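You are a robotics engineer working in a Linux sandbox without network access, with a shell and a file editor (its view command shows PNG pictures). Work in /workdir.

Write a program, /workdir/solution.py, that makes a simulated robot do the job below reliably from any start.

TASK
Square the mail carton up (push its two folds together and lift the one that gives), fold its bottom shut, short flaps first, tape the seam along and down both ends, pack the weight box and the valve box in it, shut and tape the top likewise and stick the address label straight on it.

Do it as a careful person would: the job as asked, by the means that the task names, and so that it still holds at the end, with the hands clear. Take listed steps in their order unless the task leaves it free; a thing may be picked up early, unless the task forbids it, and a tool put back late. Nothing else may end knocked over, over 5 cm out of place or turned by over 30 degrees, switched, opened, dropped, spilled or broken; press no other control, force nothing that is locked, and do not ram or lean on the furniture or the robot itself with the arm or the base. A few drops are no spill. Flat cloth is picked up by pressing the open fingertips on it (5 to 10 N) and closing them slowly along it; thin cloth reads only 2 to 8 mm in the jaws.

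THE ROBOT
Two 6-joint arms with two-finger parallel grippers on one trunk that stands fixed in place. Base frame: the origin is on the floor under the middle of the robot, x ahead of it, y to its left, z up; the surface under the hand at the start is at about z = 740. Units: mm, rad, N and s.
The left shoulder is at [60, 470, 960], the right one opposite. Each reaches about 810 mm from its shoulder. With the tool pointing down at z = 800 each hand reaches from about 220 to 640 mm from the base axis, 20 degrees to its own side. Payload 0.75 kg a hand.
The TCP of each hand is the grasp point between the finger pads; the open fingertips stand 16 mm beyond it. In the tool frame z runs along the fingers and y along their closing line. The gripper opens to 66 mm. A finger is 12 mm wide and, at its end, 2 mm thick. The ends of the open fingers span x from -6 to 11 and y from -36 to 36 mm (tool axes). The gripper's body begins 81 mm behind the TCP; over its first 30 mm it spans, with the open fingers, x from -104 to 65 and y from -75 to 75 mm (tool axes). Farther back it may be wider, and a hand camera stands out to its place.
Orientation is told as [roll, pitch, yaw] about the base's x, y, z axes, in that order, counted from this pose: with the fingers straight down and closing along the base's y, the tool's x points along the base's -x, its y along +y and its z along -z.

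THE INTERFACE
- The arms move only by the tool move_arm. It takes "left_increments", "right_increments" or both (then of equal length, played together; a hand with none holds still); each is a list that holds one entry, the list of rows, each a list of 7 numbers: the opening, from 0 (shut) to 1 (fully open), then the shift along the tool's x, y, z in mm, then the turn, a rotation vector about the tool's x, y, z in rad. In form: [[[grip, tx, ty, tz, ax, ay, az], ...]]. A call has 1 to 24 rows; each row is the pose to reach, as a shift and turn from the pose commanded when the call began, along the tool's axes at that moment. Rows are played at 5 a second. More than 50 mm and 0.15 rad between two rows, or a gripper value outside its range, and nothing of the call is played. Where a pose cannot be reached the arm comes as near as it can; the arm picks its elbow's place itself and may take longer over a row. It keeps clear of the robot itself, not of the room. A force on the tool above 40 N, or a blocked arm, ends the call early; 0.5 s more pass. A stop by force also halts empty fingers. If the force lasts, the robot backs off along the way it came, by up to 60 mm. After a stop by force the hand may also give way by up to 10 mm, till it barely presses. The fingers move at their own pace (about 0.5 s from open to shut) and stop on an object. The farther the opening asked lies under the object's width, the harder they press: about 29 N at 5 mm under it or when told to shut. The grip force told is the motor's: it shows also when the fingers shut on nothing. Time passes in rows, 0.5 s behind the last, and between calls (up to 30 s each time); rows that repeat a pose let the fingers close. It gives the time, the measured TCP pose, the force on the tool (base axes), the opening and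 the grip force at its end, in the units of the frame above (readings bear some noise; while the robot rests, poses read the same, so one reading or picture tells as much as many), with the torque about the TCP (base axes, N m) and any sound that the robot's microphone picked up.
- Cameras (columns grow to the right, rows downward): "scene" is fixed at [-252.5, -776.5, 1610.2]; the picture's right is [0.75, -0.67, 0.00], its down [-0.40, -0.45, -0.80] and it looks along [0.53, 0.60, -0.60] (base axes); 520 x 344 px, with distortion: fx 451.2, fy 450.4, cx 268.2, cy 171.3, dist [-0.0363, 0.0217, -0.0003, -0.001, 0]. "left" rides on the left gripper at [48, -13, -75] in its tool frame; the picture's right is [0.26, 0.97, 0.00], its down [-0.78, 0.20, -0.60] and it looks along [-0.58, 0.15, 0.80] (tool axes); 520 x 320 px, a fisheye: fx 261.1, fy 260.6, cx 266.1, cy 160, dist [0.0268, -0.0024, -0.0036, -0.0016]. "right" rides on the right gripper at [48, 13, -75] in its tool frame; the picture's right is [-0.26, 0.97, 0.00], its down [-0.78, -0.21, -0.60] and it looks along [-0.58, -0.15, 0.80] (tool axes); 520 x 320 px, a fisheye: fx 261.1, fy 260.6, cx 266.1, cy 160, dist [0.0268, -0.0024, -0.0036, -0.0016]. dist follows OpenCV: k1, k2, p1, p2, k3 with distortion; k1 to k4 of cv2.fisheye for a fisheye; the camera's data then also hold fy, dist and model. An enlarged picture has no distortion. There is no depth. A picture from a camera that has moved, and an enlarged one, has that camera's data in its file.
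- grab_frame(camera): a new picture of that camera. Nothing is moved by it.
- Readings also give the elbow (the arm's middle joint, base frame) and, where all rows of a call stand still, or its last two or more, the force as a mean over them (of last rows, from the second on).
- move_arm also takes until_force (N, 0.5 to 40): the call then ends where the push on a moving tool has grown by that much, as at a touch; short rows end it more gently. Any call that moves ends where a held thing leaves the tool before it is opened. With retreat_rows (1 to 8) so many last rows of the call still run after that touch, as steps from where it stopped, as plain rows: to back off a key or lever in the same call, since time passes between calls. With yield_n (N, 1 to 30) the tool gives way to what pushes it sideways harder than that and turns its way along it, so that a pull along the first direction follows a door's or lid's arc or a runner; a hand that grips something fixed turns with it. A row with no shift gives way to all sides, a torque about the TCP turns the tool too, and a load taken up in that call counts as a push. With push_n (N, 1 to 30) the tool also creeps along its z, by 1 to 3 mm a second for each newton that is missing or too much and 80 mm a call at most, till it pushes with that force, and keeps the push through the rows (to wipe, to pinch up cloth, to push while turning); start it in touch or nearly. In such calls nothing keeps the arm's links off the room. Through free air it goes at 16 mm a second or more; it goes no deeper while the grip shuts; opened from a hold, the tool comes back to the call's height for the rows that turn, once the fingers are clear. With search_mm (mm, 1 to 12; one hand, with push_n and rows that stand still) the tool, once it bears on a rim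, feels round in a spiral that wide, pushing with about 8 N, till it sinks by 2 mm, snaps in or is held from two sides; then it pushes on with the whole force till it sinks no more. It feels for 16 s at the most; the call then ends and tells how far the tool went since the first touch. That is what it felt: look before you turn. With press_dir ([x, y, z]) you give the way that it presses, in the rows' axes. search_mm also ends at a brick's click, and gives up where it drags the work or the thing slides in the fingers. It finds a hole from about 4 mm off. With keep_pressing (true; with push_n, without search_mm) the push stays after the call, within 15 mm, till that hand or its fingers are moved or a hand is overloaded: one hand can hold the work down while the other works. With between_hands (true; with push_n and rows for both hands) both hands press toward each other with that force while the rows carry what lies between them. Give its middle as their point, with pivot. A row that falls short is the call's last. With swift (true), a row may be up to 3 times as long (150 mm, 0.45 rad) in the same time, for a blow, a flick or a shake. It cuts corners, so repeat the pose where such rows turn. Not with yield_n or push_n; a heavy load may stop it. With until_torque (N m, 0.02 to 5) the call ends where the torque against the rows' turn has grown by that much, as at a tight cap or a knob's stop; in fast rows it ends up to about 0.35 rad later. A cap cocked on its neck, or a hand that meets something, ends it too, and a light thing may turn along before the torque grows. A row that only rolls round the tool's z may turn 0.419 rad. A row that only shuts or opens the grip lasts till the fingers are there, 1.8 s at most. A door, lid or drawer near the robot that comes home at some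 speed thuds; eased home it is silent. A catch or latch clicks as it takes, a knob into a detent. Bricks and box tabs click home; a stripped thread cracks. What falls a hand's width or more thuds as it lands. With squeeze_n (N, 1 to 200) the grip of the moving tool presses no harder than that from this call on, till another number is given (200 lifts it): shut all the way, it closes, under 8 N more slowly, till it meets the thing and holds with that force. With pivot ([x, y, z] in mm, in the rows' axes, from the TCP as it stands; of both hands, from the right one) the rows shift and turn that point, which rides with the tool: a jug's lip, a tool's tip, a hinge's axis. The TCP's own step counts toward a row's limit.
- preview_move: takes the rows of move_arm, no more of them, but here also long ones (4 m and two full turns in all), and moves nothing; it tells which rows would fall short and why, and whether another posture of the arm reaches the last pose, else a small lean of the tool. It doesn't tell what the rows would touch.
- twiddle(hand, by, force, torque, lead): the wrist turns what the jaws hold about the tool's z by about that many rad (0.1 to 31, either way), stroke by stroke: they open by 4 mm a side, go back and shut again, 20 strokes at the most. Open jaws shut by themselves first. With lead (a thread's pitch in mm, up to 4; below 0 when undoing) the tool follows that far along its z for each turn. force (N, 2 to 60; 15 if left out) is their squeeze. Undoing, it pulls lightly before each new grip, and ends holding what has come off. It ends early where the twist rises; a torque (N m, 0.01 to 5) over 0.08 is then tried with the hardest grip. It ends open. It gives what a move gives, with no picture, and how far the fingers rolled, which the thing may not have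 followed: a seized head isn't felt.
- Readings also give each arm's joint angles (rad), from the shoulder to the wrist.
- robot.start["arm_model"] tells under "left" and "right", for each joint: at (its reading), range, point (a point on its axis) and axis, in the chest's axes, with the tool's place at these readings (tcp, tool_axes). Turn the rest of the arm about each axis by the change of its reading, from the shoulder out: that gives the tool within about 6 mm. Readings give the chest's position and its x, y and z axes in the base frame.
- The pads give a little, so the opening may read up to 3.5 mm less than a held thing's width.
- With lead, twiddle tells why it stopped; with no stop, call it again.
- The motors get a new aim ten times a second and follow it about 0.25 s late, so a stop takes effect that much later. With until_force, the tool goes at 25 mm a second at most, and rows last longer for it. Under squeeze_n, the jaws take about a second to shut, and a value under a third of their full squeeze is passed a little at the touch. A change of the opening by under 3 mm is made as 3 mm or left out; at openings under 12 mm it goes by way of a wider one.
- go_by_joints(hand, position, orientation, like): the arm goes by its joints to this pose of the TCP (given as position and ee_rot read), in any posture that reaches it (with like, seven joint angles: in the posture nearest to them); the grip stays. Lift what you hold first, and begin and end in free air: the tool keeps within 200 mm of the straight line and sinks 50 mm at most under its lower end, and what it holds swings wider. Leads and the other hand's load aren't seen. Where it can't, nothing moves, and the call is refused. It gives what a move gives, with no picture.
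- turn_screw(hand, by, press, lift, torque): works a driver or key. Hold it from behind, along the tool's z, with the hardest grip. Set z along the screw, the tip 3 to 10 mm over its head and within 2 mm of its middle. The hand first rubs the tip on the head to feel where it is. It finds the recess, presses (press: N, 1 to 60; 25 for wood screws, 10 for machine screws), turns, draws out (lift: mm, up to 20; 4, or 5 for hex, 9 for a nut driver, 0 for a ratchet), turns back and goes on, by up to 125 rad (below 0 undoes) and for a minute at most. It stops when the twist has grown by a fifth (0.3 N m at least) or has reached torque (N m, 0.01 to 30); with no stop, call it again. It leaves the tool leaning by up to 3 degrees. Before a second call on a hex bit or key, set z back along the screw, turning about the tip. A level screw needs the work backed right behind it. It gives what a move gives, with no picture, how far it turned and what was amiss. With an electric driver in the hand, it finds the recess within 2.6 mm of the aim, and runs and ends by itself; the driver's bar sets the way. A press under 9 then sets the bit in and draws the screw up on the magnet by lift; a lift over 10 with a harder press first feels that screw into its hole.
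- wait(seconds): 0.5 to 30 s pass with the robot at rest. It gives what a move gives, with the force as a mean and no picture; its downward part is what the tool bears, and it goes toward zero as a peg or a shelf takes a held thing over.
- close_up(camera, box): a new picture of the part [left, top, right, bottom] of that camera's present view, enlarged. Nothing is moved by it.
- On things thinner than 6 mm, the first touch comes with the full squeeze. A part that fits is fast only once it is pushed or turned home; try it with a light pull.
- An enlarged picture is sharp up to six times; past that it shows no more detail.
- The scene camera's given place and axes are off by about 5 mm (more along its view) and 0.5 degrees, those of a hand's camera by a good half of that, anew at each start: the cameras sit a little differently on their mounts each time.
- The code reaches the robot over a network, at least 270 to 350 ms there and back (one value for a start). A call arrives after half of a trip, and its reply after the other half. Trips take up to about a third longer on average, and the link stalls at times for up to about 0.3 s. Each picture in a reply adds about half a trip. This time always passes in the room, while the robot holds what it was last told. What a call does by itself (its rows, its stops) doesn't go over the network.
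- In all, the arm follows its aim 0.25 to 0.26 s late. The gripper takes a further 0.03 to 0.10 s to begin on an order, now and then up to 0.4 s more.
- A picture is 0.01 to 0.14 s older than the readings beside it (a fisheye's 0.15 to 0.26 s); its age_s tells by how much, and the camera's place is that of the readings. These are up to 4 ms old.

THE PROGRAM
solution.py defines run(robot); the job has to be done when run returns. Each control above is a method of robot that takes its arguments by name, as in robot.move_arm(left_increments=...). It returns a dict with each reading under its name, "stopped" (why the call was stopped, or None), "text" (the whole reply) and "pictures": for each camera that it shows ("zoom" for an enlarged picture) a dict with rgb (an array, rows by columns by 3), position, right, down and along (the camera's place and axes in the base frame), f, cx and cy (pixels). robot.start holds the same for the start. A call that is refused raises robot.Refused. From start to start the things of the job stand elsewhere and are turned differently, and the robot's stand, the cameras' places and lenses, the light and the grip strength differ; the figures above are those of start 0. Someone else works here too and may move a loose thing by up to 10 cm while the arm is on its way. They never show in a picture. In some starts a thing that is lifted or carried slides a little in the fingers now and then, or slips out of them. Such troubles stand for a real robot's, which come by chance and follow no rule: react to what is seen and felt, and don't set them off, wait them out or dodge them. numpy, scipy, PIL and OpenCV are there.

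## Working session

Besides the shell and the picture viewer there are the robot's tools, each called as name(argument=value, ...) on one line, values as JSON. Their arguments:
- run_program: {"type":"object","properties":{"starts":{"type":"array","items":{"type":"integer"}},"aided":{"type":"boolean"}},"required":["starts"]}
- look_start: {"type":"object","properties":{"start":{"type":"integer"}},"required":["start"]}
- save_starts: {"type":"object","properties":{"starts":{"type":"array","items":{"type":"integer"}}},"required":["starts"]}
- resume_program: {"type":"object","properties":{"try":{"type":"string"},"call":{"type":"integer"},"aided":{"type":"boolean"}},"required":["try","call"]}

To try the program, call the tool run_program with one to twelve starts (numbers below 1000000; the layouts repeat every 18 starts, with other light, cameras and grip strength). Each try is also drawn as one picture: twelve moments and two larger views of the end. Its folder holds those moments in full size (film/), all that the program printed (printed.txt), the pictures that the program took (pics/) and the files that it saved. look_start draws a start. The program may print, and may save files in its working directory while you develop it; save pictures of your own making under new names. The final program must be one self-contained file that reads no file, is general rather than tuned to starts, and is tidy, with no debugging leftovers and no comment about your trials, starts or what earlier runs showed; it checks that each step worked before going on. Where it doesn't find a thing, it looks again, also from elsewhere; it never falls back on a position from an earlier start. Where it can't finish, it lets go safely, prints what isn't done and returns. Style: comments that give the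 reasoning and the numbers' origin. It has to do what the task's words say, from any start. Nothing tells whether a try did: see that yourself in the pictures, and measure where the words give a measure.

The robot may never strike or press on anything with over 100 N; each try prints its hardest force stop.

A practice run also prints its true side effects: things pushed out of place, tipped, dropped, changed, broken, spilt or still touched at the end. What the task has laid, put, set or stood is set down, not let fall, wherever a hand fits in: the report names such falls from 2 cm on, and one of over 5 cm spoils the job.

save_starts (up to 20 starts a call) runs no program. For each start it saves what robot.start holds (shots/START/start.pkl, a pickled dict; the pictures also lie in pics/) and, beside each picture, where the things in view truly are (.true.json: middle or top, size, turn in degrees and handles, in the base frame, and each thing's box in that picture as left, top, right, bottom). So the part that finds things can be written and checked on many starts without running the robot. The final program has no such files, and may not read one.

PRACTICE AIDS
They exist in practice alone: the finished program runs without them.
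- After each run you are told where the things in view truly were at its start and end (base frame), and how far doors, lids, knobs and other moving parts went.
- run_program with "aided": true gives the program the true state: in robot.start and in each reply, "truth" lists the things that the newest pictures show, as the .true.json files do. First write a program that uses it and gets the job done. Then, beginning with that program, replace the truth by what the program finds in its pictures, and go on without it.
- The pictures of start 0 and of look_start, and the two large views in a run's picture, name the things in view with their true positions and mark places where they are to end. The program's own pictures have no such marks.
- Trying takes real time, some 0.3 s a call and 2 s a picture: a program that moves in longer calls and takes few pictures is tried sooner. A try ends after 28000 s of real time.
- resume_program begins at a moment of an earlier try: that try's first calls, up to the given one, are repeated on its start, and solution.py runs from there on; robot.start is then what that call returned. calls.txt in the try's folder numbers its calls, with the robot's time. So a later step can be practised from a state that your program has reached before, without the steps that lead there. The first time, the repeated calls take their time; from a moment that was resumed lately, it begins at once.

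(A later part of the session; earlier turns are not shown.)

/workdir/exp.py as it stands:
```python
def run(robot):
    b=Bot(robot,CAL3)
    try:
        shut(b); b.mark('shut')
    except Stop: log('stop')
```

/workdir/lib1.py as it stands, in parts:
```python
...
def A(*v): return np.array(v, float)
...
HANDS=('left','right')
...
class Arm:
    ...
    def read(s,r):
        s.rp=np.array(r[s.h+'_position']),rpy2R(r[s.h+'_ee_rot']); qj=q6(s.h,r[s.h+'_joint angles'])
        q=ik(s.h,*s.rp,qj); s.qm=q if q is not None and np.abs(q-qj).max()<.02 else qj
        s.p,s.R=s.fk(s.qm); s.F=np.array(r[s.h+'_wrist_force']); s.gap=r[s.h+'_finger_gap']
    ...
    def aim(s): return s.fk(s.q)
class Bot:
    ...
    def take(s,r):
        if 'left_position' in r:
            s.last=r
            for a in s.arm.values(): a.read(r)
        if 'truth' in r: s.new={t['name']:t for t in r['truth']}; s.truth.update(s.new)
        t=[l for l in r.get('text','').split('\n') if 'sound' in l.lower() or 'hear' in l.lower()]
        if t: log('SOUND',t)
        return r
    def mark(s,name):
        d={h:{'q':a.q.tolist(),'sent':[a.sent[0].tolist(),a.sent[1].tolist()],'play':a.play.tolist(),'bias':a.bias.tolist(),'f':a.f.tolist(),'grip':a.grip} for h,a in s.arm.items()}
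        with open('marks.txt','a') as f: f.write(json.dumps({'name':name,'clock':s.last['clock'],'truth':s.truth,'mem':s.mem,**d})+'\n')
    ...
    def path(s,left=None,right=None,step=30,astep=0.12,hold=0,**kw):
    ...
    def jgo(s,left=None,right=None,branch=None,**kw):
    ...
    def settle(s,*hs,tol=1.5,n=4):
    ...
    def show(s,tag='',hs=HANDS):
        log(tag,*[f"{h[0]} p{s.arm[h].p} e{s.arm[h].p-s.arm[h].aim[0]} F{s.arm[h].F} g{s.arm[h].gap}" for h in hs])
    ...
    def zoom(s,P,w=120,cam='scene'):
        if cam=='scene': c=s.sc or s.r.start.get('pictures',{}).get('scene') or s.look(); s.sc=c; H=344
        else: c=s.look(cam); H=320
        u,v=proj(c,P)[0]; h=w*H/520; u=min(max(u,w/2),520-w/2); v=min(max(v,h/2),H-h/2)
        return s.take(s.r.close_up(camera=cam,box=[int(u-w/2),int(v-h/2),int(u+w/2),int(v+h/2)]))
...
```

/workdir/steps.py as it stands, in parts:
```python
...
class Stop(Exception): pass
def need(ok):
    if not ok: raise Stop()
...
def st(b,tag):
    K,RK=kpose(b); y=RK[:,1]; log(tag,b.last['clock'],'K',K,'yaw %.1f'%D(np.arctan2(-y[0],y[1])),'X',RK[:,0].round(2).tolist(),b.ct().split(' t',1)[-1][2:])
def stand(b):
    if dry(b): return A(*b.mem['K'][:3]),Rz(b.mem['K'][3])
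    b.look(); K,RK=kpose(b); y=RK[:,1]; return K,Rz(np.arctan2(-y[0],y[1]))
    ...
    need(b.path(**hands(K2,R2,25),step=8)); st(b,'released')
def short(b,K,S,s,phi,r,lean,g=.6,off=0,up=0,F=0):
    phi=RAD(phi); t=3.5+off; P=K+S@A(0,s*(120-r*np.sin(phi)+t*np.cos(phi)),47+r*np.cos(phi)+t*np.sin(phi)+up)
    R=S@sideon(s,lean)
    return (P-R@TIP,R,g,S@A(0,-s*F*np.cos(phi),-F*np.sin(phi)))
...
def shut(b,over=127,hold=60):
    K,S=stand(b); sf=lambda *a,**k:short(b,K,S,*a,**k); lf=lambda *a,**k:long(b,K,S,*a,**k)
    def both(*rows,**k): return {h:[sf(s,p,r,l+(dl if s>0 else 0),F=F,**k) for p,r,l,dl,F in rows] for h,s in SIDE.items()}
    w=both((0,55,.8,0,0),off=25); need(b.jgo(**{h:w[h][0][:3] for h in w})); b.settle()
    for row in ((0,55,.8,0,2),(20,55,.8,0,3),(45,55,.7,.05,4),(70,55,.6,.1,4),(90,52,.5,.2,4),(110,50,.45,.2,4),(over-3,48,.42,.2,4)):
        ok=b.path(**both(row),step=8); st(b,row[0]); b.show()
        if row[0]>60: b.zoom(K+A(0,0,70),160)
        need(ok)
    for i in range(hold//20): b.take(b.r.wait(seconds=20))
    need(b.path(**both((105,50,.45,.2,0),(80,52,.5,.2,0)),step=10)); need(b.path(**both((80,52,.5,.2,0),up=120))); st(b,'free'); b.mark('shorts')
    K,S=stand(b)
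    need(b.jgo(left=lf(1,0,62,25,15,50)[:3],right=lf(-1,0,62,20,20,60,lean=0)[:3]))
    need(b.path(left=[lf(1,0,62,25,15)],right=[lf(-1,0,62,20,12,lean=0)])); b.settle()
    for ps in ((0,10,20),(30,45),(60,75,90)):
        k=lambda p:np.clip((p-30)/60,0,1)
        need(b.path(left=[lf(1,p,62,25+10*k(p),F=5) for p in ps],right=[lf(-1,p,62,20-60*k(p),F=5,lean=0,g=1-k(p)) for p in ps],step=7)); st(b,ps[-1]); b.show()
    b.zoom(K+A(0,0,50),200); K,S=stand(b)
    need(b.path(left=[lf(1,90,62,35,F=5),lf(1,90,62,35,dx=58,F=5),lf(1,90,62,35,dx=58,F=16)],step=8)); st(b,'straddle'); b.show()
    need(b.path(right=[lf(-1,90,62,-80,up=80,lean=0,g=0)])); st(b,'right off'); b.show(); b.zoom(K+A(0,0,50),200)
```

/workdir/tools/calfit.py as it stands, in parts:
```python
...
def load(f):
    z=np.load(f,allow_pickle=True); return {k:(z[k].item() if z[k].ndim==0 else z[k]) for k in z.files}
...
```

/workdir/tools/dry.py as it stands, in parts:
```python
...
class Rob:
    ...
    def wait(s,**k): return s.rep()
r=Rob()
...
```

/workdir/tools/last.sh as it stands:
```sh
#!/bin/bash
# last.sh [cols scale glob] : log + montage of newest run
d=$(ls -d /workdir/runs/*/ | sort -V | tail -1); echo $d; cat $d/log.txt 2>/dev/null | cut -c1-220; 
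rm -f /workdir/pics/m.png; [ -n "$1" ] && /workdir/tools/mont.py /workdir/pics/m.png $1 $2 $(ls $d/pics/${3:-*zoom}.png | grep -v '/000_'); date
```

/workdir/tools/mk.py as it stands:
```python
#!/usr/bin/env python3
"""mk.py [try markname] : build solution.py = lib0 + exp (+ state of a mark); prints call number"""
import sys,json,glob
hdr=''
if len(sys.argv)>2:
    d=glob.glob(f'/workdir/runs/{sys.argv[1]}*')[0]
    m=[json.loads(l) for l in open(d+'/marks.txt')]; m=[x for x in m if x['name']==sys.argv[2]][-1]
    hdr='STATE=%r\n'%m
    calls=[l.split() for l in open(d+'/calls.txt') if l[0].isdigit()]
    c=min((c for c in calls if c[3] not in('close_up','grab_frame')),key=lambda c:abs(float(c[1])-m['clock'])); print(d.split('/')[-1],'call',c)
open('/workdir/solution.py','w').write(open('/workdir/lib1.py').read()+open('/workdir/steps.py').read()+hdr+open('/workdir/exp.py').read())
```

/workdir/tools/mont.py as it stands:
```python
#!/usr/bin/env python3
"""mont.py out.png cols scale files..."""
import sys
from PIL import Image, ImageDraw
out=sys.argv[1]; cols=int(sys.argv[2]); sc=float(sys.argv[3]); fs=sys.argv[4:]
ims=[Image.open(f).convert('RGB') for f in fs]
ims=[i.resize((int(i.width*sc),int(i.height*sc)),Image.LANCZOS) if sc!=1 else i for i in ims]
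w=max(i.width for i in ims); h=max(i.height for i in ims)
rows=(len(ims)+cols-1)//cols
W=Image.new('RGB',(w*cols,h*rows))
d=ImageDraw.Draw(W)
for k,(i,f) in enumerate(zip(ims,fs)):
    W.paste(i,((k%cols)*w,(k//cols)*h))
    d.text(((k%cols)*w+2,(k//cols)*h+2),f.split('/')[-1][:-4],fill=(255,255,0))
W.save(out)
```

resume_program(try="043_start3", call=23, aided=true)

```text
start 3: the program ran to its end; ended at 111 s after 13 calls; force stops 1, the hardest at 40 N; side effects: mo carton left bottom is still touched; mo carton right bottom is still touched; picture: runs/045_start3/film.png
truly, at the start (base frame, mm): mail carton middle [390.0, -115.0, 742.0], turned -90.0 degrees; weight box middle [420.0, 183.0, 758.0], turned -107.0 degrees; mail carton inside top [345.0, -115.0, 828.0], turned -90.0 degrees; valve box middle [277.0, 147.0, 760.0], turned 64.0 degrees; address label middle [515.0, 130.0, 815.0], turned -90.0 degrees; mail carton left bottom flap middle [300.0, -80.0, 749.0], turned to 0.0 degrees (shut 90.0, open 0.0); label feeder middle [541.0, 130.0, 777.0], turned -90.0 degrees; mail carton front bottom flap middle [296.0, -115.0, 742.0], turned to 0.0 degrees (shut 90.0, open 0.0); mail carton left wall middle [390.0, -80.0, 749.0], turned to 2.0 degrees (shut 90.0, open 0.0); mail carton back bottom flap middle [296.0, -285.0, 752.0], turned to 0.0 degrees (shut 90.0, open 0.0); mail carton left top flap middle [480.0, -80.0, 749.0], turned to 0.0 degrees (shut 90.0, open 0.0); mail carton back wall middle [390.0, -285.0, 752.0], turned to 178.0 degrees (shut 90.0, open 0.0); mail carton front top flap middle [484.0, -115.0, 742.0], turned to 0.0 degrees (shut 90.0, open 0.0); mail carton back top flap middle [484.0, -285.0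, 752.0], turned to 0.0 degrees (shut 90.0, open 0.0)
truly, at the end (base frame, mm): mail carton middle [308.0, -186.0, 876.0], turned -63.0 degrees; weight box middle [420.0, 183.0, 758.0], turned -107.0 degrees; mail carton inside top [385.0, -147.0, 921.0], turned -63.0 degrees; valve box middle [277.0, 147.0, 760.0], turned 64.0 degrees; address label middle [515.0, 130.0, 815.0], turned -90.0 degrees; mail carton left bottom flap middle [348.0, -76.0, 904.0], turned to 116.2 degrees (shut 90.0, open 0.0); mail carton right bottom flap middle [424.0, -219.0, 925.0], turned to 88.0 degrees (shut 90.0, open 0.0); mail carton left wall middle [332.0, -41.0, 876.0], turned to 87.7 degrees (shut 90.0, open 0.0); mail carton right wall middle [442.0, -258.0, 876.0], turned to 87.7 degrees (shut 90.0, open 0.0); mail carton front bottom flap middle [308.0, -186.0, 970.0], turned to -0.5 degrees (shut 90.0, open 0.0); mail carton back wall middle [466.0, -113.0, 876.0], turned to 92.3 degrees (shut 90.0, open 0.0); mail carton back bottom flap middle [467.0, -113.0, 970.0], turned to -1.2 degrees (shut 90.0, open 0.0); mail carton left top flap middle [332.0, -41.0, 787.0], turned to -0.0 degrees (shut 90.0, open 0.0); mail carton right top flap middle [442.0, -259.0, 787.0], turned to 0.0 degrees (shut 90.0, open 0.0); mail carton front top flap middle [306.0, -187.0, 783.0], turned to -2.5 degrees (shut 90.0, open 0.0); mail carton back top flap middle [464.0, -114.0, 783.0], turned to 2.9 degrees (shut 90.0, open 0.0)
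truly, parts that move: mail carton left bottom flap turns from 90 (shut) to 0 (open) degrees: 0 at the start, 0 to 116.2 on the way, 116.2 at the end; mail carton front bottom flap turns from 90 (shut) to 0 (open) degrees: 0 at the start, -7.3 to 0.2 on the way, -0.5 at the end; mail carton left wall turns from 90 (shut) to 0 (open) degrees: 2 at the start, 2 to 88.5 on the way, 87.7 at the end; mail carton back bottom flap turns from 90 (shut) to 0 (open) degrees: 0 at the start, -9.3 to 0 on the way, -1.2 at the end; mail carton left top flap turns from 90 (shut) to 0 (open) degrees: 0 at the start, 0 to 0 on the way, -0 at the end; mail carton back wall turns from 90 (shut) to 0 (open) degrees: 178 at the start, 91.5 to 178 on the way, 92.3 at the end; mail carton front top flap turns from 90 (shut) to 0 (open) degrees: 0 at the start, -2.5 to 0.4 on the way, -2.5 at the end; mail carton back top flap turns from 90 (shut) to 0 (open) degrees: 0 at the start, 0 to 2.9 on the way, 2.9 at the end
```

```bash
cd /workdir && tools/last.sh 2 1
```

```text
/workdir/runs/045_start3/
0 101.1 K [ 384.  -154.5  876.3] yaw 23.1 X [0.0, -0.0, -1.0]  bb:0 bt:0 bw:95 Fb:0 Ft:0 lb:3 lt:-0 lw:85 rb:3 rt:0 rw:85
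 l p[324.3 -32.5 991.1] e[-0.5  0.8  1.6] F[-4.7  9.2 -1.6] g39.9 r p[ 426.7 -282.   990.3] e[-1.5  0.7  0.8] F[10.9 -0.7 -0.3] g39.9
20 102.6 K [ 383.3 -154.5  876.3] yaw 25.8 X [0.0, 0.0, -1.0]  bb:0 bt:0 bw:95 Fb:0 Ft:0 lb:20 lt:-0 lw:85 rb:17 rt:0 rw:85
 l p[331.7 -49.5 988. ] e[-0.3  1.4  0.6] F[-6.6 13.  -0.4] g39.9 r p[ 421.3 -268.3  987.7] e[ 0.4 -3.2  0.4] F[12.2 -3.2  1.6] g39.9
45 104.2 K [ 383.3 -154.5  876.3] yaw 25.8 X [0.0, 0.0, -1.0]  bb:-2 bt:0 bw:95 Fb:-2 Ft:0 lb:44 lt:-0 lw:85 rb:42 rt:0 rw:85
 l p[340.2 -69.3 976.2] e[-0.1  1.4 -0.2] F[-5.5 12.5  2.6] g39.9 r p[ 412.3 -249.   977.1] e[-0.2 -4.3  0.1] F[12.1 -3.   2.6] g39.9
70 105.8 K [ 384.  -154.5  876.3] yaw 25.8 X [0.0, 0.0, -1.0]  bb:-6 bt:1 bw:95 Fb:-7 Ft:0 lb:66 lt:-0 lw:85 rb:64 rt:0 rw:85
 l p[346.1 -80.9 961.4] e[0.2 3.4 3.8] F[-9.  19.1  6.7] g39.9 r p[ 408.1 -236.7  963. ] e[ 1.4 -6.2  4.3] F[ 7.4 -6.9 12. ] g40.2
90 107.8 K [ 387.1 -153.5  876.3] yaw 25.7 X [0.0, -0.0, -1.0]  bb:-9 bt:2 bw:94 Fb:-7 Ft:-2 lb:74 lt:-0 lw:86 rb:77 rt:0 rw:86
 l p[351.2 -82.1 954.6] e[ 4.7  3.6 15.5] F[ 0.5  8.  17.5] g39.9 r p[ 408.7 -232.3  954.2] e[ 3.2 -4.4 13.3] F[ 4.6 -7.6 28. ] g40.6
STOPPED 109.9 stopped in row 3 (right hand): the force on the tool passed its limit at 40 N (the readings are from after the stop); the commanded pose is now the measured one
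110 109.9 K [ 387.  -149.7  876.3] yaw 26.1 X [0.0, -0.0, -1.0]  bb:-1 bt:3 bw:92 Fb:-0 Ft:-2 lb:116 lt:-0 lw:88 rb:88 rt:0 rw:88
 l p[344.6 -82.  921. ] e[0. 0. 0.] F[ 0.5 -0.2  0.1] g39.9 r p[ 409.6 -231.7  946.3] e[0. 0. 0.] F[-1.4 -0.9  1.7] g40.2
stop
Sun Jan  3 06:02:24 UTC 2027
```

```bash
cd /workdir
python3 - <<'E'
s=open('steps.py').read()
s=s.replace("w=both((0,55,.8,0,0),off=25); need(b.jgo(**{h:w[h][0][:3] for h in w})); b.settle()","back(b,50); w=both((0,55,.8,0,0),off=70,up=30); need(b.jgo(**{h:w[h][0][:3] for h in w})); need(b.path(**both((0,55,.8,0,0),off=20))); b.settle()")
s=s.replace("def short(","def back(b,d,hs=HANDS): need(b.path(**{h:[(b.arm[h].aim[0]-d*b.arm[h].aim[1][:,2],None,None)] for h in hs}))\ndef short(",1)
s=s.replace("        if row[0]>60: b.zoom(K+A(0,0,70),160)\n","")
open('steps.py','w').write(s)
E
tools/mk.py 043 up && tools/dry.py 3
```

```text
043_start3 call ['23', '92.6', 's', 'move_arm']
DRY: hands near (19, 'housing', 'housing') [313, 301]
dry ok: 33 calls 49 s
```

resume_program(try="043_start3", call=23, aided=true)

```text
start 3: the program ran to its end; ended at 206 s after 32 calls; force stops 0; side effects: mo carton left bottom is still touched; mo carton back bottom is still touched; mo carton front bottom is still touched; picture: runs/046_start3/film.png
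truly, at the start (base frame, mm): mail carton middle [390.0, -115.0, 742.0], turned -90.0 degrees; weight box middle [420.0, 183.0, 758.0], turned -107.0 degrees; mail carton inside top [345.0, -115.0, 828.0], turned -90.0 degrees; valve box middle [277.0, 147.0, 760.0], turned 64.0 degrees; address label middle [515.0, 130.0, 815.0], turned -90.0 degrees; mail carton left bottom flap middle [300.0, -80.0, 749.0], turned to 0.0 degrees (shut 90.0, open 0.0); label feeder middle [541.0, 130.0, 777.0], turned -90.0 degrees; mail carton front bottom flap middle [296.0, -115.0, 742.0], turned to 0.0 degrees (shut 90.0, open 0.0); mail carton left wall middle [390.0, -80.0, 749.0], turned to 2.0 degrees (shut 90.0, open 0.0); mail carton back bottom flap middle [296.0, -285.0, 752.0], turned to 0.0 degrees (shut 90.0, open 0.0); mail carton left top flap middle [480.0, -80.0, 749.0], turned to 0.0 degrees (shut 90.0, open 0.0); mail carton back wall middle [390.0, -285.0, 752.0], turned to 178.0 degrees (shut 90.0, open 0.0); mail carton front top flap middle [484.0, -115.0, 742.0], turned to 0.0 degrees (shut 90.0, open 0.0); mail carton back top flap middle [484.0, -285.0, 752.0], turned to 0.0 degrees (shut 90.0, open 0.0)
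truly, at the end (base frame, mm): mail carton middle [393.0, -180.0, 876.0], turned -16.0 degrees; weight box middle [420.0, 183.0, 758.0], turned -107.0 degrees; valve box middle [277.0, 147.0, 760.0], turned 64.0 degrees; address label middle [515.0, 130.0, 815.0], turned -90.0 degrees; mail carton left bottom flap middle [342.0, -76.0, 922.0], turned to 90.9 degrees (shut 90.0, open 0.0); mail carton back bottom flap middle [430.0, -55.0, 927.0], turned to 90.3 degrees (shut 90.0, open 0.0); mail carton front bottom flap middle [395.0, -175.0, 970.0], turned to 6.7 degrees (shut 90.0, open 0.0); mail carton left wall middle [300.0, -64.0, 876.0], turned to 89.2 degrees (shut 90.0, open 0.0); mail carton back wall middle [442.0, -13.0, 876.0], turned to 90.8 degrees (shut 90.0, open 0.0); mail carton right wall middle [535.0, -129.0, 876.0], turned to 89.2 degrees (shut 90.0, open 0.0); mail carton left top flap middle [300.0, -64.0, 786.0], turned to -0.0 degrees (shut 90.0, open 0.0); mail carton front top flap middle [393.0, -180.0, 783.0], turned to 0.5 degrees (shut 90.0, open 0.0); mail carton back top flap middle [441.0, -16.0, 783.0], turned to 4.2 degrees (shut 90.0, open 0.0); mail carton right top flap middle [535.0, -129.0, 786.0], turned to 0.0 degrees (shut 90.0, open 0.0); label feeder middle [541.0, 130.0, 777.0], turned -90.0 degrees; leaflet middle [779.0, -200.0, 873.0], turned -90.0 degrees
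truly, parts that move: mail carton left bottom flap turns from 90 (shut) to 0 (open) degrees: 0 at the start, 0 to 134.3 on the way, 90.9 at the end; mail carton front bottom flap turns from 90 (shut) to 0 (open) degrees: 0 at the start, 0 to 20.8 on the way, 6.7 at the end; mail carton left wall turns from 90 (shut) to 0 (open) degrees: 2 at the start, 2 to 91.4 on the way, 89.2 at the end; mail carton back bottom flap turns from 90 (shut) to 0 (open) degrees: 0 at the start, 0 to 90.3 on the way, 90.3 at the end; mail carton left top flap turns from 90 (shut) to 0 (open) degrees: 0 at the start, 0 to 0 on the way, -0 at the end; mail carton back wall turns from 90 (shut) to 0 (open) degrees: 178 at the start, 88.6 to 178 on the way, 90.8 at the end; mail carton front top flap turns from 90 (shut) to 0 (open) degrees: 0 at the start, -5.5 to 1.4 on the way, 0.5 at the end; mail carton back top flap turns from 90 (shut) to 0 (open) degrees: 0 at the start, -0.4 to 5.6 on the way, 4.2 at the end
```

```bash
cd /workdir && tools/last.sh 2 1
```

```text
/workdir/runs/046_start3/
0 102.4 K [ 376.5 -158.   876.3] yaw 22.5 X [0.0, -0.0, -1.0]  bb:0 bt:0 bw:92 Fb:0 Ft:0 lb:4 lt:-0 lw:88 rb:3 rt:0 rw:88
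 l p[325.1 -34.7 989.2] e[ 0.3 -1.4 -0.3] F[-5.9  9.  -1.4] g39.9 r p[ 428.8 -281.6  989.7] e[0.6 1.1 0.2] F[10.  -0.6  0.6] g39.9
20 103.9 K [ 376.5 -158.6  876.3] yaw 23.0 X [-0.0, -0.0, -1.0]  bb:0 bt:0 bw:92 Fb:0 Ft:0 lb:22 lt:-0 lw:88 rb:19 rt:0 rw:88
 l p[332.7 -51.4 985.5] e[ 0.6 -0.5 -1.9] F[-7.4 12.6  0. ] g39.9 r p[ 423.5 -267.3  987.5] e[ 2.5 -2.2  0.1] F[11.4 -3.8  2.8] g39.9
45 105.5 K [ 376.5 -158.8  876.3] yaw 23.1 X [0.0, -0.0, -1.0]  bb:0 bt:0 bw:92 Fb:0 Ft:0 lb:47 lt:-0 lw:88 rb:44 rt:0 rw:88
 l p[340.5 -71.1 973.4] e[ 0.2 -0.4 -3. ] F[-7.2 12.6  1.8] g39.9 r p[ 415.5 -247.4  976.1] e[ 3.  -2.7 -0.9] F[12.3 -2.4  0.7] g39.9
70 107.2 K [ 376.5 -158.8  876.3] yaw 23.1 X [0.0, -0.0, -1.0]  bb:0 bt:0 bw:92 Fb:0 Ft:0 lb:76 lt:-0 lw:88 rb:70 rt:0 rw:88
 l p[345.4 -83.2 953.3] e[-0.5  1.  -4.3] F[-6.4 11.5  2.3] g39.9 r p[ 409.5 -233.8  959.6] e[ 2.9 -3.2  1. ] F[ 7.2 -2.9  5.3] g39.9
90 108.7 K [ 376.  -158.8  876.3] yaw 23.3 X [0.0, -0.0, -1.0]  bb:0 bt:0 bw:92 Fb:0 Ft:1 lb:100 lt:-0 lw:88 rb:96 rt:0 rw:88
 l p[346.1 -86.5 934.3] e[-0.4 -0.9 -4.8] F[ 2.  -2.2  7.3] g39.9 r p[ 406.9 -228.8  940.2] e[ 1.4 -0.9 -0.7] F[ 4.1 -0.1  7.9] g39.9
110 110.1 K [ 375.5 -159.   876.3] yaw 23.0 X [0.0, -0.0, -1.0]  bb:0 bt:-0 bw:92 Fb:0 Ft:1 lb:120 lt:-0 lw:88 rb:117 rt:0 rw:88
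 l p[345.  -83.5 918.2] e[-0.3 -0.8 -4.1] F[-4.2  6.5  2.3] g39.9 r p[ 406.8 -229.6  922.7] e[ 0.1  1.1 -1.2] F[2.8 1.9 7.1] g39.9
124 111.5 K [ 375.5 -159.   876.3] yaw 23.0 X [0.0, -0.0, -1.0]  bb:0 bt:-0 bw:92 Fb:0 Ft:1 lb:134 lt:-0 lw:88 rb:132 rt:0 rw:88
 l p[342.4 -78.5 907.8] e[-0.5 -1.3 -4.6] F[ 2.2 -4.4  9.8] g39.9 r p[ 409.7 -235.8  913.4] e[ 0.7  0.5 -0.6] F[1.4 3.8 6.4] g39.9
free 178.1 K [ 375.5 -158.8  876.3] yaw 23.1 X [0.0, -0.0, -1.0]  bb:0 bt:-0 bw:92 Fb:0 Ft:1 lb:82 lt:-0 lw:88 rb:81 rt:0 rw:88
20 191.9 K [ 373.2 -158.5  876.3] yaw 26.1 X [0.0, -0.0, -1.0]  bb:18 bt:2 bw:90 Fb:18 Ft:-2 lb:82 lt:-0 lw:90 rb:82 rt:0 rw:90
 l p[463.6 -77.4 997.6] e[ 8.5  7.8 -1.7] F[21.4 -7.   4.7] g64.0 r p[ 288.5 -171.3  999.6] e[-4.5  0.9 -0.7] F[-16.4 -12.    3.3] g65.8
45 194.1 K [ 400.8 -146.2  876.2] yaw 35.3 X [0.0, 0.0, -1.0]  bb:21 bt:6 bw:90 Fb:21 Ft:-6 lb:83 lt:-0 lw:90 rb:83 rt:0 rw:90
 l p[472.6 -61.3 997.3] e[40.1 30.7  9.7] F[25.5  3.4  9.7] g63.3 r p[ 316.  -177.   986.3] e[-5.3 -0.6 -2.4] F[-17.4 -11.7  10.1] g49.3
90 197.5 K [ 412.5 -129.   876.3] yaw 61.4 X [0.0, -0.0, -1.0]  bb:90 bt:1 bw:89 Fb:10 Ft:-0 lb:90 lt:-0 lw:91 rb:90 rt:0 rw:91
 l p[409.3 -89.2 945.6] e[-1.4  4.  -0.4] F[ 2.6 -2.9  9.6] g66.1 r p[ 358.9 -210.8  940. ] e[-1.6 -2.1 -7.1] F[-0.9  1.9  3.9] g0.0
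straddle 203.0 K [ 412.5 -110.   876.3] yaw 68.5 X [0.0, -0.0, -1.0]  bb:90 bt:0 bw:90 Fb:5 Ft:1 lb:90 lt:-0 lw:90 rb:90 rt:0 rw:90
 l p[ 373.5 -101.9  943.3] e[ 1.8  4.9 -2.7] F[ 3.  -4.8 23.6] g66.1 r p[ 359.4 -211.   940. ] e[-1.2 -2.4 -7. ] F[0.9 1.9 4.1] g0.0
right off 205.1 K [417.5 -96.8 876.3] yaw 74.1 X [0.0, -0.0, -1.0]  bb:90 bt:4 bw:91 Fb:6 Ft:0 lb:91 lt:-0 lw:89 rb:90 rt:0 rw:89
 l p[381.5 -96.7 942.9] e[ 9.9 10.1 -3.1] F[ 5.2  2.7 25.6] g66.1 r p[ 469.5 -205.  1023.7] e[ 2.7 -8.5 -3.3] F[-10.3  -9.8  -0.4] g0.0
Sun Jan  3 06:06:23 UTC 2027
```

```bash
cd /workdir && sed -n '/^def run/,$p' runs/030_start3/solution.py | cut -c1-230; cut -c1-170 runs/030_start3/log.txt; echo; grep -v "^ l p" runs/029_start3/log.txt | cut -c1-170
```

```text
def run(robot):
    b=Bot(robot,CAL3); b.look(); K,RK=kpose(b); R2=Ry(np.pi/2); S=Rz(unrv(RK@R2.T)[2])
    def st(tag):
        K,RK=kpose(b); log(tag,b.last['clock'],'K',K,D(unrv(RK@R2.T)),b.ct()[22:])
    def cat(*L): return {h:sum((l[h] for l in L),[]) for h in HANDS}
    def sf(phi,r,lean,off=0):
        o={}; phi=RAD(phi)
        for h,s in (('left',1),('right',-1)):
            R=S@Rx(-s*lean)@rpy2R([0,0,-s*np.pi/2]); t=3.5+off
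            o[h]=[(K+S@A(0,s*(120-r*np.sin(phi)+t*np.cos(phi)),47+r*np.cos(phi)+t*np.sin(phi))-R@A(0,0,16),R,.6)]
        return o
    back=lambda: b.path(**cat(sf(110,50,.36),sf(90,50,.45),sf(55,50,.55)),step=10)
    down=lambda: b.path(**cat(sf(90,50,.45),sf(110,50,.4),sf(135,50,.3)),step=10)
    b.take(robot.wait(seconds=10)); st('held'); back(); st('back')
    b.take(robot.wait(seconds=10)); st('rest')
    for i in range(3):
        down(); st('down'); back(); st('back')
    down()
    for phi in (142,150,158):
        ok=b.path(**sf(phi,55,.22),step=5); st(phi); b.show()
        if not ok: break
    b.zoom(K+A(0,0,50),200)
    back(); st('back')
held 208.9 K [ 404.5 -131.5  876.3] [ 0.  -0.  -1.7]  t90 bb:0 bt:-0 bw:90 Fb:0 Ft:1 lb:136 lt:0 lw:90 rb:136 rt:-0 rw:90
back 211.4 K [ 404.5 -131.5  876.3] [ 0.  -0.  -1.7]  t90 bb:0 bt:-0 bw:90 Fb:0 Ft:1 lb:82 lt:0 lw:90 rb:82 rt:-0 rw:90
rest 222.2 K [ 404.5 -131.5  876.3] [ 0.  -0.  -1.7]  t90 bb:0 bt:-0 bw:90 Fb:0 Ft:1 lb:82 lt:0 lw:90 rb:82 rt:-0 rw:90
down 224.7 K [ 404.5 -131.2  876.3] [ 0.  -0.  -1.6]  t90 bb:0 bt:-0 bw:90 Fb:0 Ft:1 lb:131 lt:0 lw:90 rb:138 rt:-0 rw:90
back 227.2 K [ 404.5 -131.5  876.3] [ 0.  -0.  -1.7]  t90 bb:0 bt:-0 bw:90 Fb:0 Ft:1 lb:82 lt:0 lw:90 rb:83 rt:-0 rw:90
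down 229.7 K [ 404.8 -131.   876.3] [ 0.  -0.  -1.8]  t90 bb:0 bt:-0 bw:90 Fb:0 Ft:1 lb:130 lt:0 lw:90 rb:138 rt:-0 rw:90
back 232.2 K [ 404.8 -131.   876.3] [ 0.  -0.  -1.8]  t90 bb:0 bt:-0 bw:90 Fb:0 Ft:1 lb:82 lt:0 lw:90 rb:83 rt:-0 rw:90
down 234.7 K [ 405.  -131.   876.3] [ 0.  -0.  -1.9]  t90 bb:0 bt:-0 bw:90 Fb:0 Ft:1 lb:131 lt:0 lw:90 rb:138 rt:-0 rw:90
back 237.2 K [ 405.1 -131.   876.3] [ 0.  -0.  -1.9]  t90 bb:0 bt:-0 bw:90 Fb:0 Ft:1 lb:82 lt:0 lw:90 rb:84 rt:-0 rw:90
142 241.0 K [ 405.1 -131.   876.3] [ 0.  -0.  -1.9]  t90 bb:0 bt:-0 bw:90 Fb:0 Ft:1 lb:139 lt:0 lw:90 rb:145 rt:-0 rw:90
 l p[405.3 -49.1 902.5] e[-1.7 -4.4  4.8] F[-10.4  14.1  -1.3] g39.9 r p[ 399.6 -215.2  900.6] e[-2.4  3.2  2.8] F[-6.9 -4.1  0.4] g39.9
150 242.3 K [ 405.1 -131.   876.3] [ 0.  -0.  -1.9]  t90 bb:0 bt:-0 bw:90 Fb:0 Ft:1 lb:146 lt:0 lw:90 rb:152 rt:-0 rw:90
 l p[405.1 -43.4 900.9] e[-2.1 -4.8  7.8] F[ 11.9 -18.5   3.1] g39.9 r p[ 398.3 -219.6  894.4] e[-3.6  4.8  1.3] F[7.1 7.  1.7] g39.9
158 243.6 K [ 404.8 -132.   876.3] [ 0.  -0.  -1.7]  t90 bb:0 bt:-0 bw:90 Fb:0 Ft:1 lb:154 lt:0 lw:90 rb:156 rt:-0 rw:90
 l p[403.9 -38.5 895.5] e[-3.4 -6.6  6.3] F[ 12.7 -18.4   1.9] g39.9 r p[ 398.8 -224.7  895.9] e[-2.9  6.4  6.6] F[7.  9.4 0. ] g39.9
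back 247.2 K [ 404.5 -132.   876.3] [ 0.  -0.  -1.8]  t90 bb:0 bt:-0 bw:90 Fb:0 Ft:1 lb:90 lt:0 lw:90 rb:92 rt:-0 rw:90

free K [ 405.  -131.5  876.3] [ 0.  -0.  -1.8]  t90 bb:0 bt:-0 bw:90 Fb:0 Ft:1 lb:72 lt:0 lw:90 rb:73 rt:-0 rw:90
ready K [ 404.  -131.5  876.3] [ 0.  -0.  -1.5]  t90 bb:1 bt:-0 bw:91 Fb:0 Ft:1 lb:72 lt:0 lw:89 rb:73 rt:-0 rw:89
0 K [ 403.2 -133.   876.3] [ 0.  -0.  -2.4]  t90 bb:8 bt:-0 bw:90 Fb:6 Ft:1 lb:72 lt:0 lw:90 rb:73 rt:-0 rw:90
8 K [ 402.  -135.5  876.3] [ 0.  -0.  -3.4]  t90 bb:8 bt:-0 bw:90 Fb:8 Ft:2 lb:72 lt:0 lw:90 rb:73 rt:-0 rw:90
16 K [ 399.5 -138.8  876.3] [ 0.  -0.  -4.5]  t90 bb:8 bt:-0 bw:90 Fb:8 Ft:3 lb:72 lt:0 lw:90 rb:73 rt:-0 rw:90
25 K [ 397.3 -143.   876.3] [-0.  0. -6.]  t90 bb:8 bt:-0 bw:90 Fb:8 Ft:5 lb:73 lt:0 lw:90 rb:73 rt:-0 rw:90
STOPPED 220.2 stopped in row 4 (left hand): the force on the tool passed its limit at 40 N (the readings are from after the stop); the commanded pose is now the measured 
45 K [ 397.5 -151.8  877.6] [-0.1 -0.8 -9.2]  t89 bb:8 bt:-1 bw:90 Fb:8 Ft:4 lb:73 lt:0 lw:90 rb:73 rt:-0 rw:90
```

```bash
cd /workdir
python3 - <<'E'
s=open('steps.py').read()
i=s.index("    for row in ((0,55,.8,0,2)"); j=s.index("    K,S=stand(b)\n    need(b.jgo(left=lf")
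s=s[:i]+'''    need(b.path(**both((0,55,.8,0,2),(20,55,.8,0,3),(45,55,.7,.05,4),(70,55,.6,.05,4),(90,52,.5,.05,4),(110,50,.42,.05,4),(130,52,.33,0,4),(147,55,.25,0,4)),step=8)); st(b,'short'); b.show()
    b.take(b.r.wait(seconds=12))
    need(b.path(**both((130,52,.33,0,0),(110,50,.42,.05,0),(80,52,.5,.1,0)),step=10)); need(b.path(**both((80,52,.5,.2,0),up=120))); st(b,'free'); b.mark('shorts')
'''+s[j:]
open('steps.py','w').write(s)
E
tools/mk.py 043 up && tools/dry.py 3
```

```text
043_start3 call ['23', '92.6', 's', 'move_arm']
DRY: hands near (19, 'housing', 'housing') [311, 299]
dry ok: 25 calls 44 s
```

resume_program(try="043_start3", call=23, aided=true)

```text
start 3: the program ran to its end; ended at 148 s after 22 calls; force stops 0; side effects: mo carton back bottom is still touched; mo carton front bottom is still touched; picture: runs/047_start3/film.png
truly, at the start (base frame, mm): mail carton middle [390.0, -115.0, 742.0], turned -90.0 degrees; weight box middle [420.0, 183.0, 758.0], turned -107.0 degrees; mail carton inside top [345.0, -115.0, 828.0], turned -90.0 degrees; valve box middle [277.0, 147.0, 760.0], turned 64.0 degrees; address label middle [515.0, 130.0, 815.0], turned -90.0 degrees; mail carton left bottom flap middle [300.0, -80.0, 749.0], turned to 0.0 degrees (shut 90.0, open 0.0); label feeder middle [541.0, 130.0, 777.0], turned -90.0 degrees; mail carton front bottom flap middle [296.0, -115.0, 742.0], turned to 0.0 degrees (shut 90.0, open 0.0); mail carton left wall middle [390.0, -80.0, 749.0], turned to 2.0 degrees (shut 90.0, open 0.0); mail carton back bottom flap middle [296.0, -285.0, 752.0], turned to 0.0 degrees (shut 90.0, open 0.0); mail carton left top flap middle [480.0, -80.0, 749.0], turned to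 0.0 degrees (shut 90.0, open 0.0); mail carton back wall middle [390.0, -285.0, 752.0], turned to 178.0 degrees (shut 90.0, open 0.0); mail carton front top flap middle [484.0, -115.0, 742.0], turned to 0.0 degrees (shut 90.0, open 0.0); mail carton back top flap middle [484.0, -285.0, 752.0], turned to 0.0 degrees (shut 90.0, open 0.0)
truly, at the end (base frame, mm): mail carton middle [311.0, -224.0, 876.0], turned -57.0 degrees; weight box middle [420.0, 183.0, 758.0], turned -107.0 degrees; mail carton inside top [384.0, -176.0, 921.0], turned -57.0 degrees; valve box middle [277.0, 147.0, 760.0], turned 64.0 degrees; address label middle [515.0, 130.0, 815.0], turned -90.0 degrees; mail carton left bottom flap middle [340.0, -106.0, 920.0], turned to 94.3 degrees (shut 90.0, open 0.0); mail carton back bottom flap middle [416.0, -146.0, 927.0], turned to 90.4 degrees (shut 90.0, open 0.0); mail carton front bottom flap middle [347.0, -200.0, 927.0], turned to 90.4 degrees (shut 90.0, open 0.0); mail carton left wall middle [315.0, -71.0, 876.0], turned to 92.1 degrees (shut 90.0, open 0.0); mail carton right bottom flap middle [424.0, -240.0, 920.0], turned to 94.4 degrees (shut 90.0, open 0.0); mail carton back wall middle [453.0, -122.0, 876.0], turned to 87.9 degrees (shut 90.0, open 0.0); mail carton right wall middle [449.0, -274.0, 876.0], turned to 92.1 degrees (shut 90.0, open 0.0); mail carton left top flap middle [315.0, -71.0, 786.0], turned to -0.0 degrees (shut 90.0, open 0.0); mail carton front top flap middle [313.0, -223.0, 783.0], turned to 2.0 degrees (shut 90.0, open 0.0); mail carton right top flap middle [449.0, -275.0, 787.0], turned to 0.0 degrees (shut 90.0, open 0.0); label feeder middle [541.0, 130.0, 777.0], turned -90.0 degrees
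truly, parts that move: mail carton left bottom flap turns from 90 (shut) to 0 (open) degrees: 0 at the start, 0 to 154.6 on the way, 94.3 at the end; mail carton front bottom flap turns from 90 (shut) to 0 (open) degrees: 0 at the start, 0 to 90.4 on the way, 90.4 at the end; mail carton left wall turns from 90 (shut) to 0 (open) degrees: 2 at the start, 2 to 92.1 on the way, 92.1 at the end; mail carton back bottom flap turns from 90 (shut) to 0 (open) degrees: 0 at the start, 0 to 90.4 on the way, 90.4 at the end; mail carton left top flap turns from 90 (shut) to 0 (open) degrees: 0 at the start, 0 to 0 on the way, -0 at the end; mail carton back wall turns from 90 (shut) to 0 (open) degrees: 178 at the start, 87.9 to 178 on the way, 87.9 at the end; mail carton front top flap turns from 90 (shut) to 0 (open) degrees: 0 at the start, -0.1 to 2 on the way, 2 at the end; mail carton back top flap turns from 90 (shut) to 0 (open) degrees: 0 at the start, 0 to 0.3 on the way, 0.1 at the end
```

```bash
cd /workdir && tools/last.sh 2 1
```

```text
/workdir/runs/047_start3/
short 107.7 K [ 376.2 -158.4  876.3] yaw 23.6 X [0.0, 0.0, -1.0]  bb:0 bt:0 bw:91 Fb:0 Ft:1 lb:154 lt:-0 lw:89 rb:154 rt:0 rw:89
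 l p[341.4 -73.4 890.7] e[-0.1  0.5 -3.9] F[-5.1 10.1  1. ] g39.9 r p[ 412.1 -242.2  893.8] e[ 0.7 -0.1 -0.8] F[0.5 3.5 5.3] g39.9
free 124.8 K [ 376.2 -158.   876.3] yaw 23.7 X [0.0, -0.0, -1.0]  bb:0 bt:0 bw:91 Fb:0 Ft:1 lb:94 lt:-0 lw:89 rb:94 rt:0 rw:89
20 135.4 K [ 383.4 -156.3  876.3] yaw 28.6 X [-0.0, 0.0, -1.0]  bb:30 bw:92 Fb:15 Ft:-0 lb:94 lt:-0 lw:88 rb:94 rt:0 rw:88
 l p[455.7 -83.1 990.1] e[ 0.8  0.3 -9.1] F[ 17.5 -10.6   2. ] g65.1 r p[ 292.1 -172.5  997.5] e[-1.8 -0.3 -2.8] F[-8.9 -7.9  0.2] g65.8
45 137.6 K [ 378.6 -160.4  876.3] yaw 27.7 X [-0.0, -0.0, -1.0]  bb:41 bw:88 Fb:42 Ft:2 lb:94 lt:-0 lw:92 rb:94 rt:0 rw:92
 l p[440.2 -85.4 984.2] e[ 7.7  5.2 -3.3] F[17.4 -9.6  4.4] g64.8 r p[ 318.2 -173.5  986.4] e[-4.   2.7 -2.3] F[-6.6  1.3  6.8] g50.4
90 140.8 K [ 382.3 -172.7  876.3] yaw 34.1 X [-0.0, -0.0, -1.0]  bb:90 bw:88 Fb:90 Ft:2 lb:94 lt:-0 lw:92 rb:94 rt:0 rw:92
 l p[410.1 -92.1 945. ] e[-0.5 -0.1 -0.9] F[ 0.1 -1.1  8.6] g66.1 r p[ 357.1 -203.5  947.6] e[-4.7  4.5  0.6] F[-4.1  4.4 11.5] g0.0
straddle 145.4 K [ 382.1 -172.7  876.3] yaw 34.0 X [-0.0, -0.0, -1.0]  bb:90 bw:88 Fb:90 Ft:2 lb:94 lt:-0 lw:92 rb:94 rt:0 rw:92
 l p[ 354.7 -133.9  944.9] e[-1.6  0.3 -1. ] F[ 0.5 -3.3 26.2] g66.1 r p[ 357.3 -203.7  947.5] e[-4.5  4.3  0.5] F[-3.5  4.7 11. ] g0.0
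right off 147.1 K [ 382.1 -173.1  876.3] yaw 34.0 X [-0.0, -0.0, -1.0]  bb:90 bw:88 Fb:90 Ft:2 lb:94 lt:-0 lw:92 rb:94 rt:0 rw:92
 l p[ 354.7 -133.9  945. ] e[-1.6  0.3 -0.9] F[ 1.7 -2.6 26.4] g66.1 r p[ 398.7 -257.6 1025. ] e[-0.9  0.  -2. ] F[ 0.3  0.8 -6. ] g0.0
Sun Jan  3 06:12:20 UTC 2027
```

```bash
cd /workdir
sed -n '/^def run/,$p' runs/011_start3/solution.py | cut -c1-250; ls pics | head -50; ls runs/011_start3/pics runs/012_start3/pics runs/010_start3/pics| head -70
```

```text
def run(robot):
    b=Bot(robot); tr=Truth().up(robot.start)
    b.go('right',A(330,-480,980),rpy2R([0,0.2,0]))
    tr.up(robot.grab_frame(camera='right'))
    tilt,gp=0.66,A(-42,-17.6,2)
    t=tr.d['red tape gun']; Rg=Rz(np.radians(t['yaw'])); G=A(*t['centre'])
    Rt=frame(A(np.sin(tilt),0,-np.cos(tilt)),A(0,1,0))
    def look(tag,P,w=130):
        b.show(tag,['right']); tr.up(b.zoom_at(P,w)); t=tr.new.get('red tape gun'); log('   ',t and (t['centre'],t['yaw'],t['tilt'],t['handles']),b.last['right_wrist_torque'],[l for l in b.last['text'].split('\n') if 'sound' in l or 'hear' in l]); tr
    jmove(b,'right',G+Rg@(gp+A(0,0,110)),Rg@Rt)
    b.go('right',G+Rg@(gp+A(0,0,70)),Rg@Rt,g=0.9)
    b.go('right',G+Rg@(gp+A(0,0,30)),Rg@Rt,step=15); b.show('30',['right'])
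    b.go('right',G+Rg@(gp+A(0,0,0)),Rg@Rt,step=5); b.show('0',['right'])
    b.go('right',g=0,hold=5)
    b.go('right',G+Rg@(gp+A(0,0,200)),step=15)
    tv=np.radians(90)
    def gun(ro,lean):
        Rg=gunR(tv,lean); return (ro+Rg@(gp-A(141,-50.5,0)),Rg@Rt,0)
    p,R,_=gun(A(390,-330,830),0.5)
    jmove(b,'right',p,R); look('vert',A(390,-330,830))
    b.path(right=[gun(A(390,-330,785),0.5)],step=10); look('near',A(390,-330,780),90)
    b.path(right=[gun(A(390,-330,763),0.5)],step=5); look('touch',A(390,-330,780),90)
    b.path(right=[gun(A(390,-300,763),0.5)],step=5); look('roll',A(390,-300,780),90)
    b.path(right=[gun(A(390,-200,763),0.5)],step=8); look('roll',A(390,-260,780))
    b.path(right=[gun(A(390,-190,790),0.5)],step=8); look('lift',A(390,-260,780))
m.png
scenes0.png
scenes1.png
scenes2.png
runs/010_start3/pics:
000_left.json
000_left.png
000_right.json
000_right.png
000_scene.json
000_scene.png
002_right.json
002_right.png
007_zoom.json
007_zoom.png
010_zoom.json
010_zoom.png

runs/011_start3/pics:
000_left.json
000_left.png
000_right.json
000_right.png
000_scene.json
000_scene.png
002_right.json
002_right.png
016_zoom.json
016_zoom.png
018_zoom.json
018_zoom.png
021_zoom.json
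021_zoom.png
023_zoom.json
023_zoom.png
026_zoom.json
026_zoom.png
028_zoom.json
028_zoom.png

runs/012_start3/pics:
022_scene.json
022_scene.png
023_zoom.json
023_zoom.png
025_zoom.json
025_zoom.png
031_zoom.json
031_zoom.png
035_zoom.json
035_zoom.png
039_zoom.json
039_zoom.png
041_zoom.json
041_zoom.png
```

```bash
cd /workdir && tools/mont.py pics/m.png 3 1 runs/011_start3/pics/002_right.png runs/011_start3/pics/016_zoom.png runs/011_start3/pics/021_zoom.png runs/012_start3/pics/025_zoom.png runs/012_start3/pics/035_zoom.png runs/012_start3/pics/041_zoom.png; cat runs/011_start3/log.txt | cut -c1-260; python3 - <<'E'
import json,glob
for f in sorted(glob.glob('/workdir/shots/*/pics/000_*.true.json')):
    for t in json.load(open(f))['things']:
        if 'gun' in t['name']: print(f.split('/')[3],{k:v for k,v in t.items() if k not in('box','name')})
E
```

```text
jmove [ -1.8  -6.9 114.2  -0.4  84.2  -1.8] [ -42.3  -11.4  150.5   64.3   32.6 -105.9]
30 right t 13.9 p [ 328.5 -579.5  803.1] err [2.8 1.1 2.1] aerr [ 0.7 -0.3  0.1] F [1.7, -2.6, 3.7] gap 59.1
0 right t 16.0 p [ 326.7 -574.9  771.2] err [1.  5.7 0.2] aerr [ 1.1 -0.1 -0. ] F [-1.5, 1.0, 4.7] gap 59.1
jmove [-42.3 -25.6 140.8  41.1  47.5 -76.1] [  56.6   -2.3  121.9  -65.5   64.5 -104.5]
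vert right t 29.4 p [ 385.5 -274.4 1005.2] err [-2.5 -3.3 -1.2] aerr [ 1.6  0.7 -1.1] F [-3.1, -6.6, -5.8] gap 21.7
    ([395.0, -314.0, 980.0], -85.0, 93, [[392.0, -256.0, 1055.0]]) [0.37, 0.1, 0.08] []
 C[390, -115, 742] y-90 t0 bbf:0 btf:0 bw:178 fbf:0 ftf:0 lw:2 rbf:-0 rtf:-0 rw:2
near right t 31.8 p [ 388.1 -270.1  964.8] err [0.1 1.  3.4] aerr [ 1.7 -0.2 -0.8] F [0.3, 2.1, -0.3] gap 21.7
    ([399.0, -314.0, 935.0], -83.0, 94, [[394.0, -256.0, 1010.0]]) [0.11, 0.03, -0.15] []
 C[390, -115, 742] y-90 t0 bbf:0 btf:0 bw:178 fbf:0 ftf:0 ltf:0 lw:2 rbf:-0 rtf:-0 rw:2
touch right t 34.3 p [ 388.2 -270.3  942.1] err [0.2 0.8 2.7] aerr [ 1.7 -0.3 -0.7] F [0.3, 0.9, 0.8] gap 21.7
    ([399.0, -314.0, 913.0], -83.0, 94, [[394.0, -256.0, 988.0]]) [0.11, 0.06, -0.18] []
 C[390, -115, 744] y-90 t1 bbf:0 btf:0 bw:178 fbf:0 ftf:0 ltf:0 lw:2 rbf:-0 rtf:-0 rw:2
roll right t 36.9 p [ 387.1 -244.3  940.3] err [-0.9 -3.2  0.9] aerr [ 0.6 -0.1  0. ] F [-3.3, -7.5, -0.2] gap 21.7
    ([398.0, -289.0, 912.0], -83.0, 94, [[393.0, -229.0, 986.0]]) [0.04, 0.03, 0.18] []
 C[390, -115, 746] y-90 t2 bbf:0 btf:0 bw:178 fbf:0 ftf:0 lbf:0 ltf:0 lw:2 rbf:0 rtf:0
roll right t 40.9 p [ 386.9 -143.9  943.1] err [-1.1 -2.8  3.7] aerr [ 0.1 -0.2  0.3] F [-3.2, -8.5, 1.8] gap 21.7
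    ([398.0, -188.0, 914.0], -83.0, 94, [[393.0, -128.0, 988.0]]) [-0.1, 0.04, 0.15] []
 C[390, -115, 742] y-90 t0 bbf:0 btf:0 bw:178 fbf:0 ftf:0 lbf:0 ltf:0 lw:2 rbf:0 rtf:0
lift right t 43.1 p [ 386.  -134.6  957.6] err [-2.  -3.5 -8.8] aerr [ 0.   0.6 -0.6] F [-2.2, -5.8, -6.6] gap 21.7
    ([396.0, -179.0, 928.0], -86.0, 93, [[393.0, -119.0, 1002.0]]) [0.33, -0.01, 0.16] []
 C[390, -115, 742] y-90 t0 bbf:0 btf:0 bw:178 fbf:0 ftf:0 lbf:0 ltf:0 lw:2 rbf:0 rtf:0
13 {'centre': [337.0, -403.0, 769.0], 'size': [307.0, 125.0, 58.0], 'yaw': 17.0, 'tilt': 0, 'foot_top_z': [740.0, 798.0], 'handles': [[253.0, -446.0, 769.0]]}
13 {'centre': [337.0, -403.0, 769.0], 'size': [307.0, 125.0, 58.0], 'yaw': 17.0, 'tilt': 0, 'foot_top_z': [740.0, 798.0], 'handles': [[253.0, -446.0, 769.0]]}
13 {'centre': [337.0, -403.0, 769.0], 'size': [307.0, 125.0, 58.0], 'yaw': 17.0, 'tilt': 0, 'foot_top_z': [740.0, 798.0], 'handles': [[253.0, -446.0, 769.0]]}
17 {'centre': [477.0, -543.0, 769.0], 'size': [307.0, 125.0, 58.0], 'yaw': 37.0, 'tilt': 0, 'foot_top_z': [740.0, 798.0], 'handles': [[413.0, -613.0, 769.0]]}
17 {'centre': [477.0, -543.0, 769.0], 'size': [307.0, 125.0, 58.0], 'yaw': 37.0, 'tilt': 0, 'foot_top_z': [740.0, 798.0], 'handles': [[413.0, -613.0, 769.0]]}
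17 {'centre': [477.0, -543.0, 769.0], 'size': [307.0, 125.0, 58.0], 'yaw': 37.0, 'tilt': 0, 'foot_top_z': [740.0, 798.0], 'handles': [[413.0, -613.0, 769.0]]}
9 {'centre': [463.0, -683.0, 769.0], 'size': [307.0, 125.0, 58.0], 'yaw': 19.0, 'tilt': 0, 'foot_top_z': [740.0, 798.0], 'handles': [[380.0, -729.0, 769.0]]}
9 {'centre': [463.0, -683.0, 769.0], 'size': [307.0, 125.0, 58.0], 'yaw': 19.0, 'tilt': 0, 'foot_top_z': [740.0, 798.0], 'handles': [[380.0, -729.0, 769.0]]}
9 {'centre': [463.0, -683.0, 769.0], 'size': [307.0, 125.0, 58.0], 'yaw': 19.0, 'tilt': 0, 'foot_top_z': [740.0, 798.0], 'handles': [[380.0, -729.0, 769.0]]}
```

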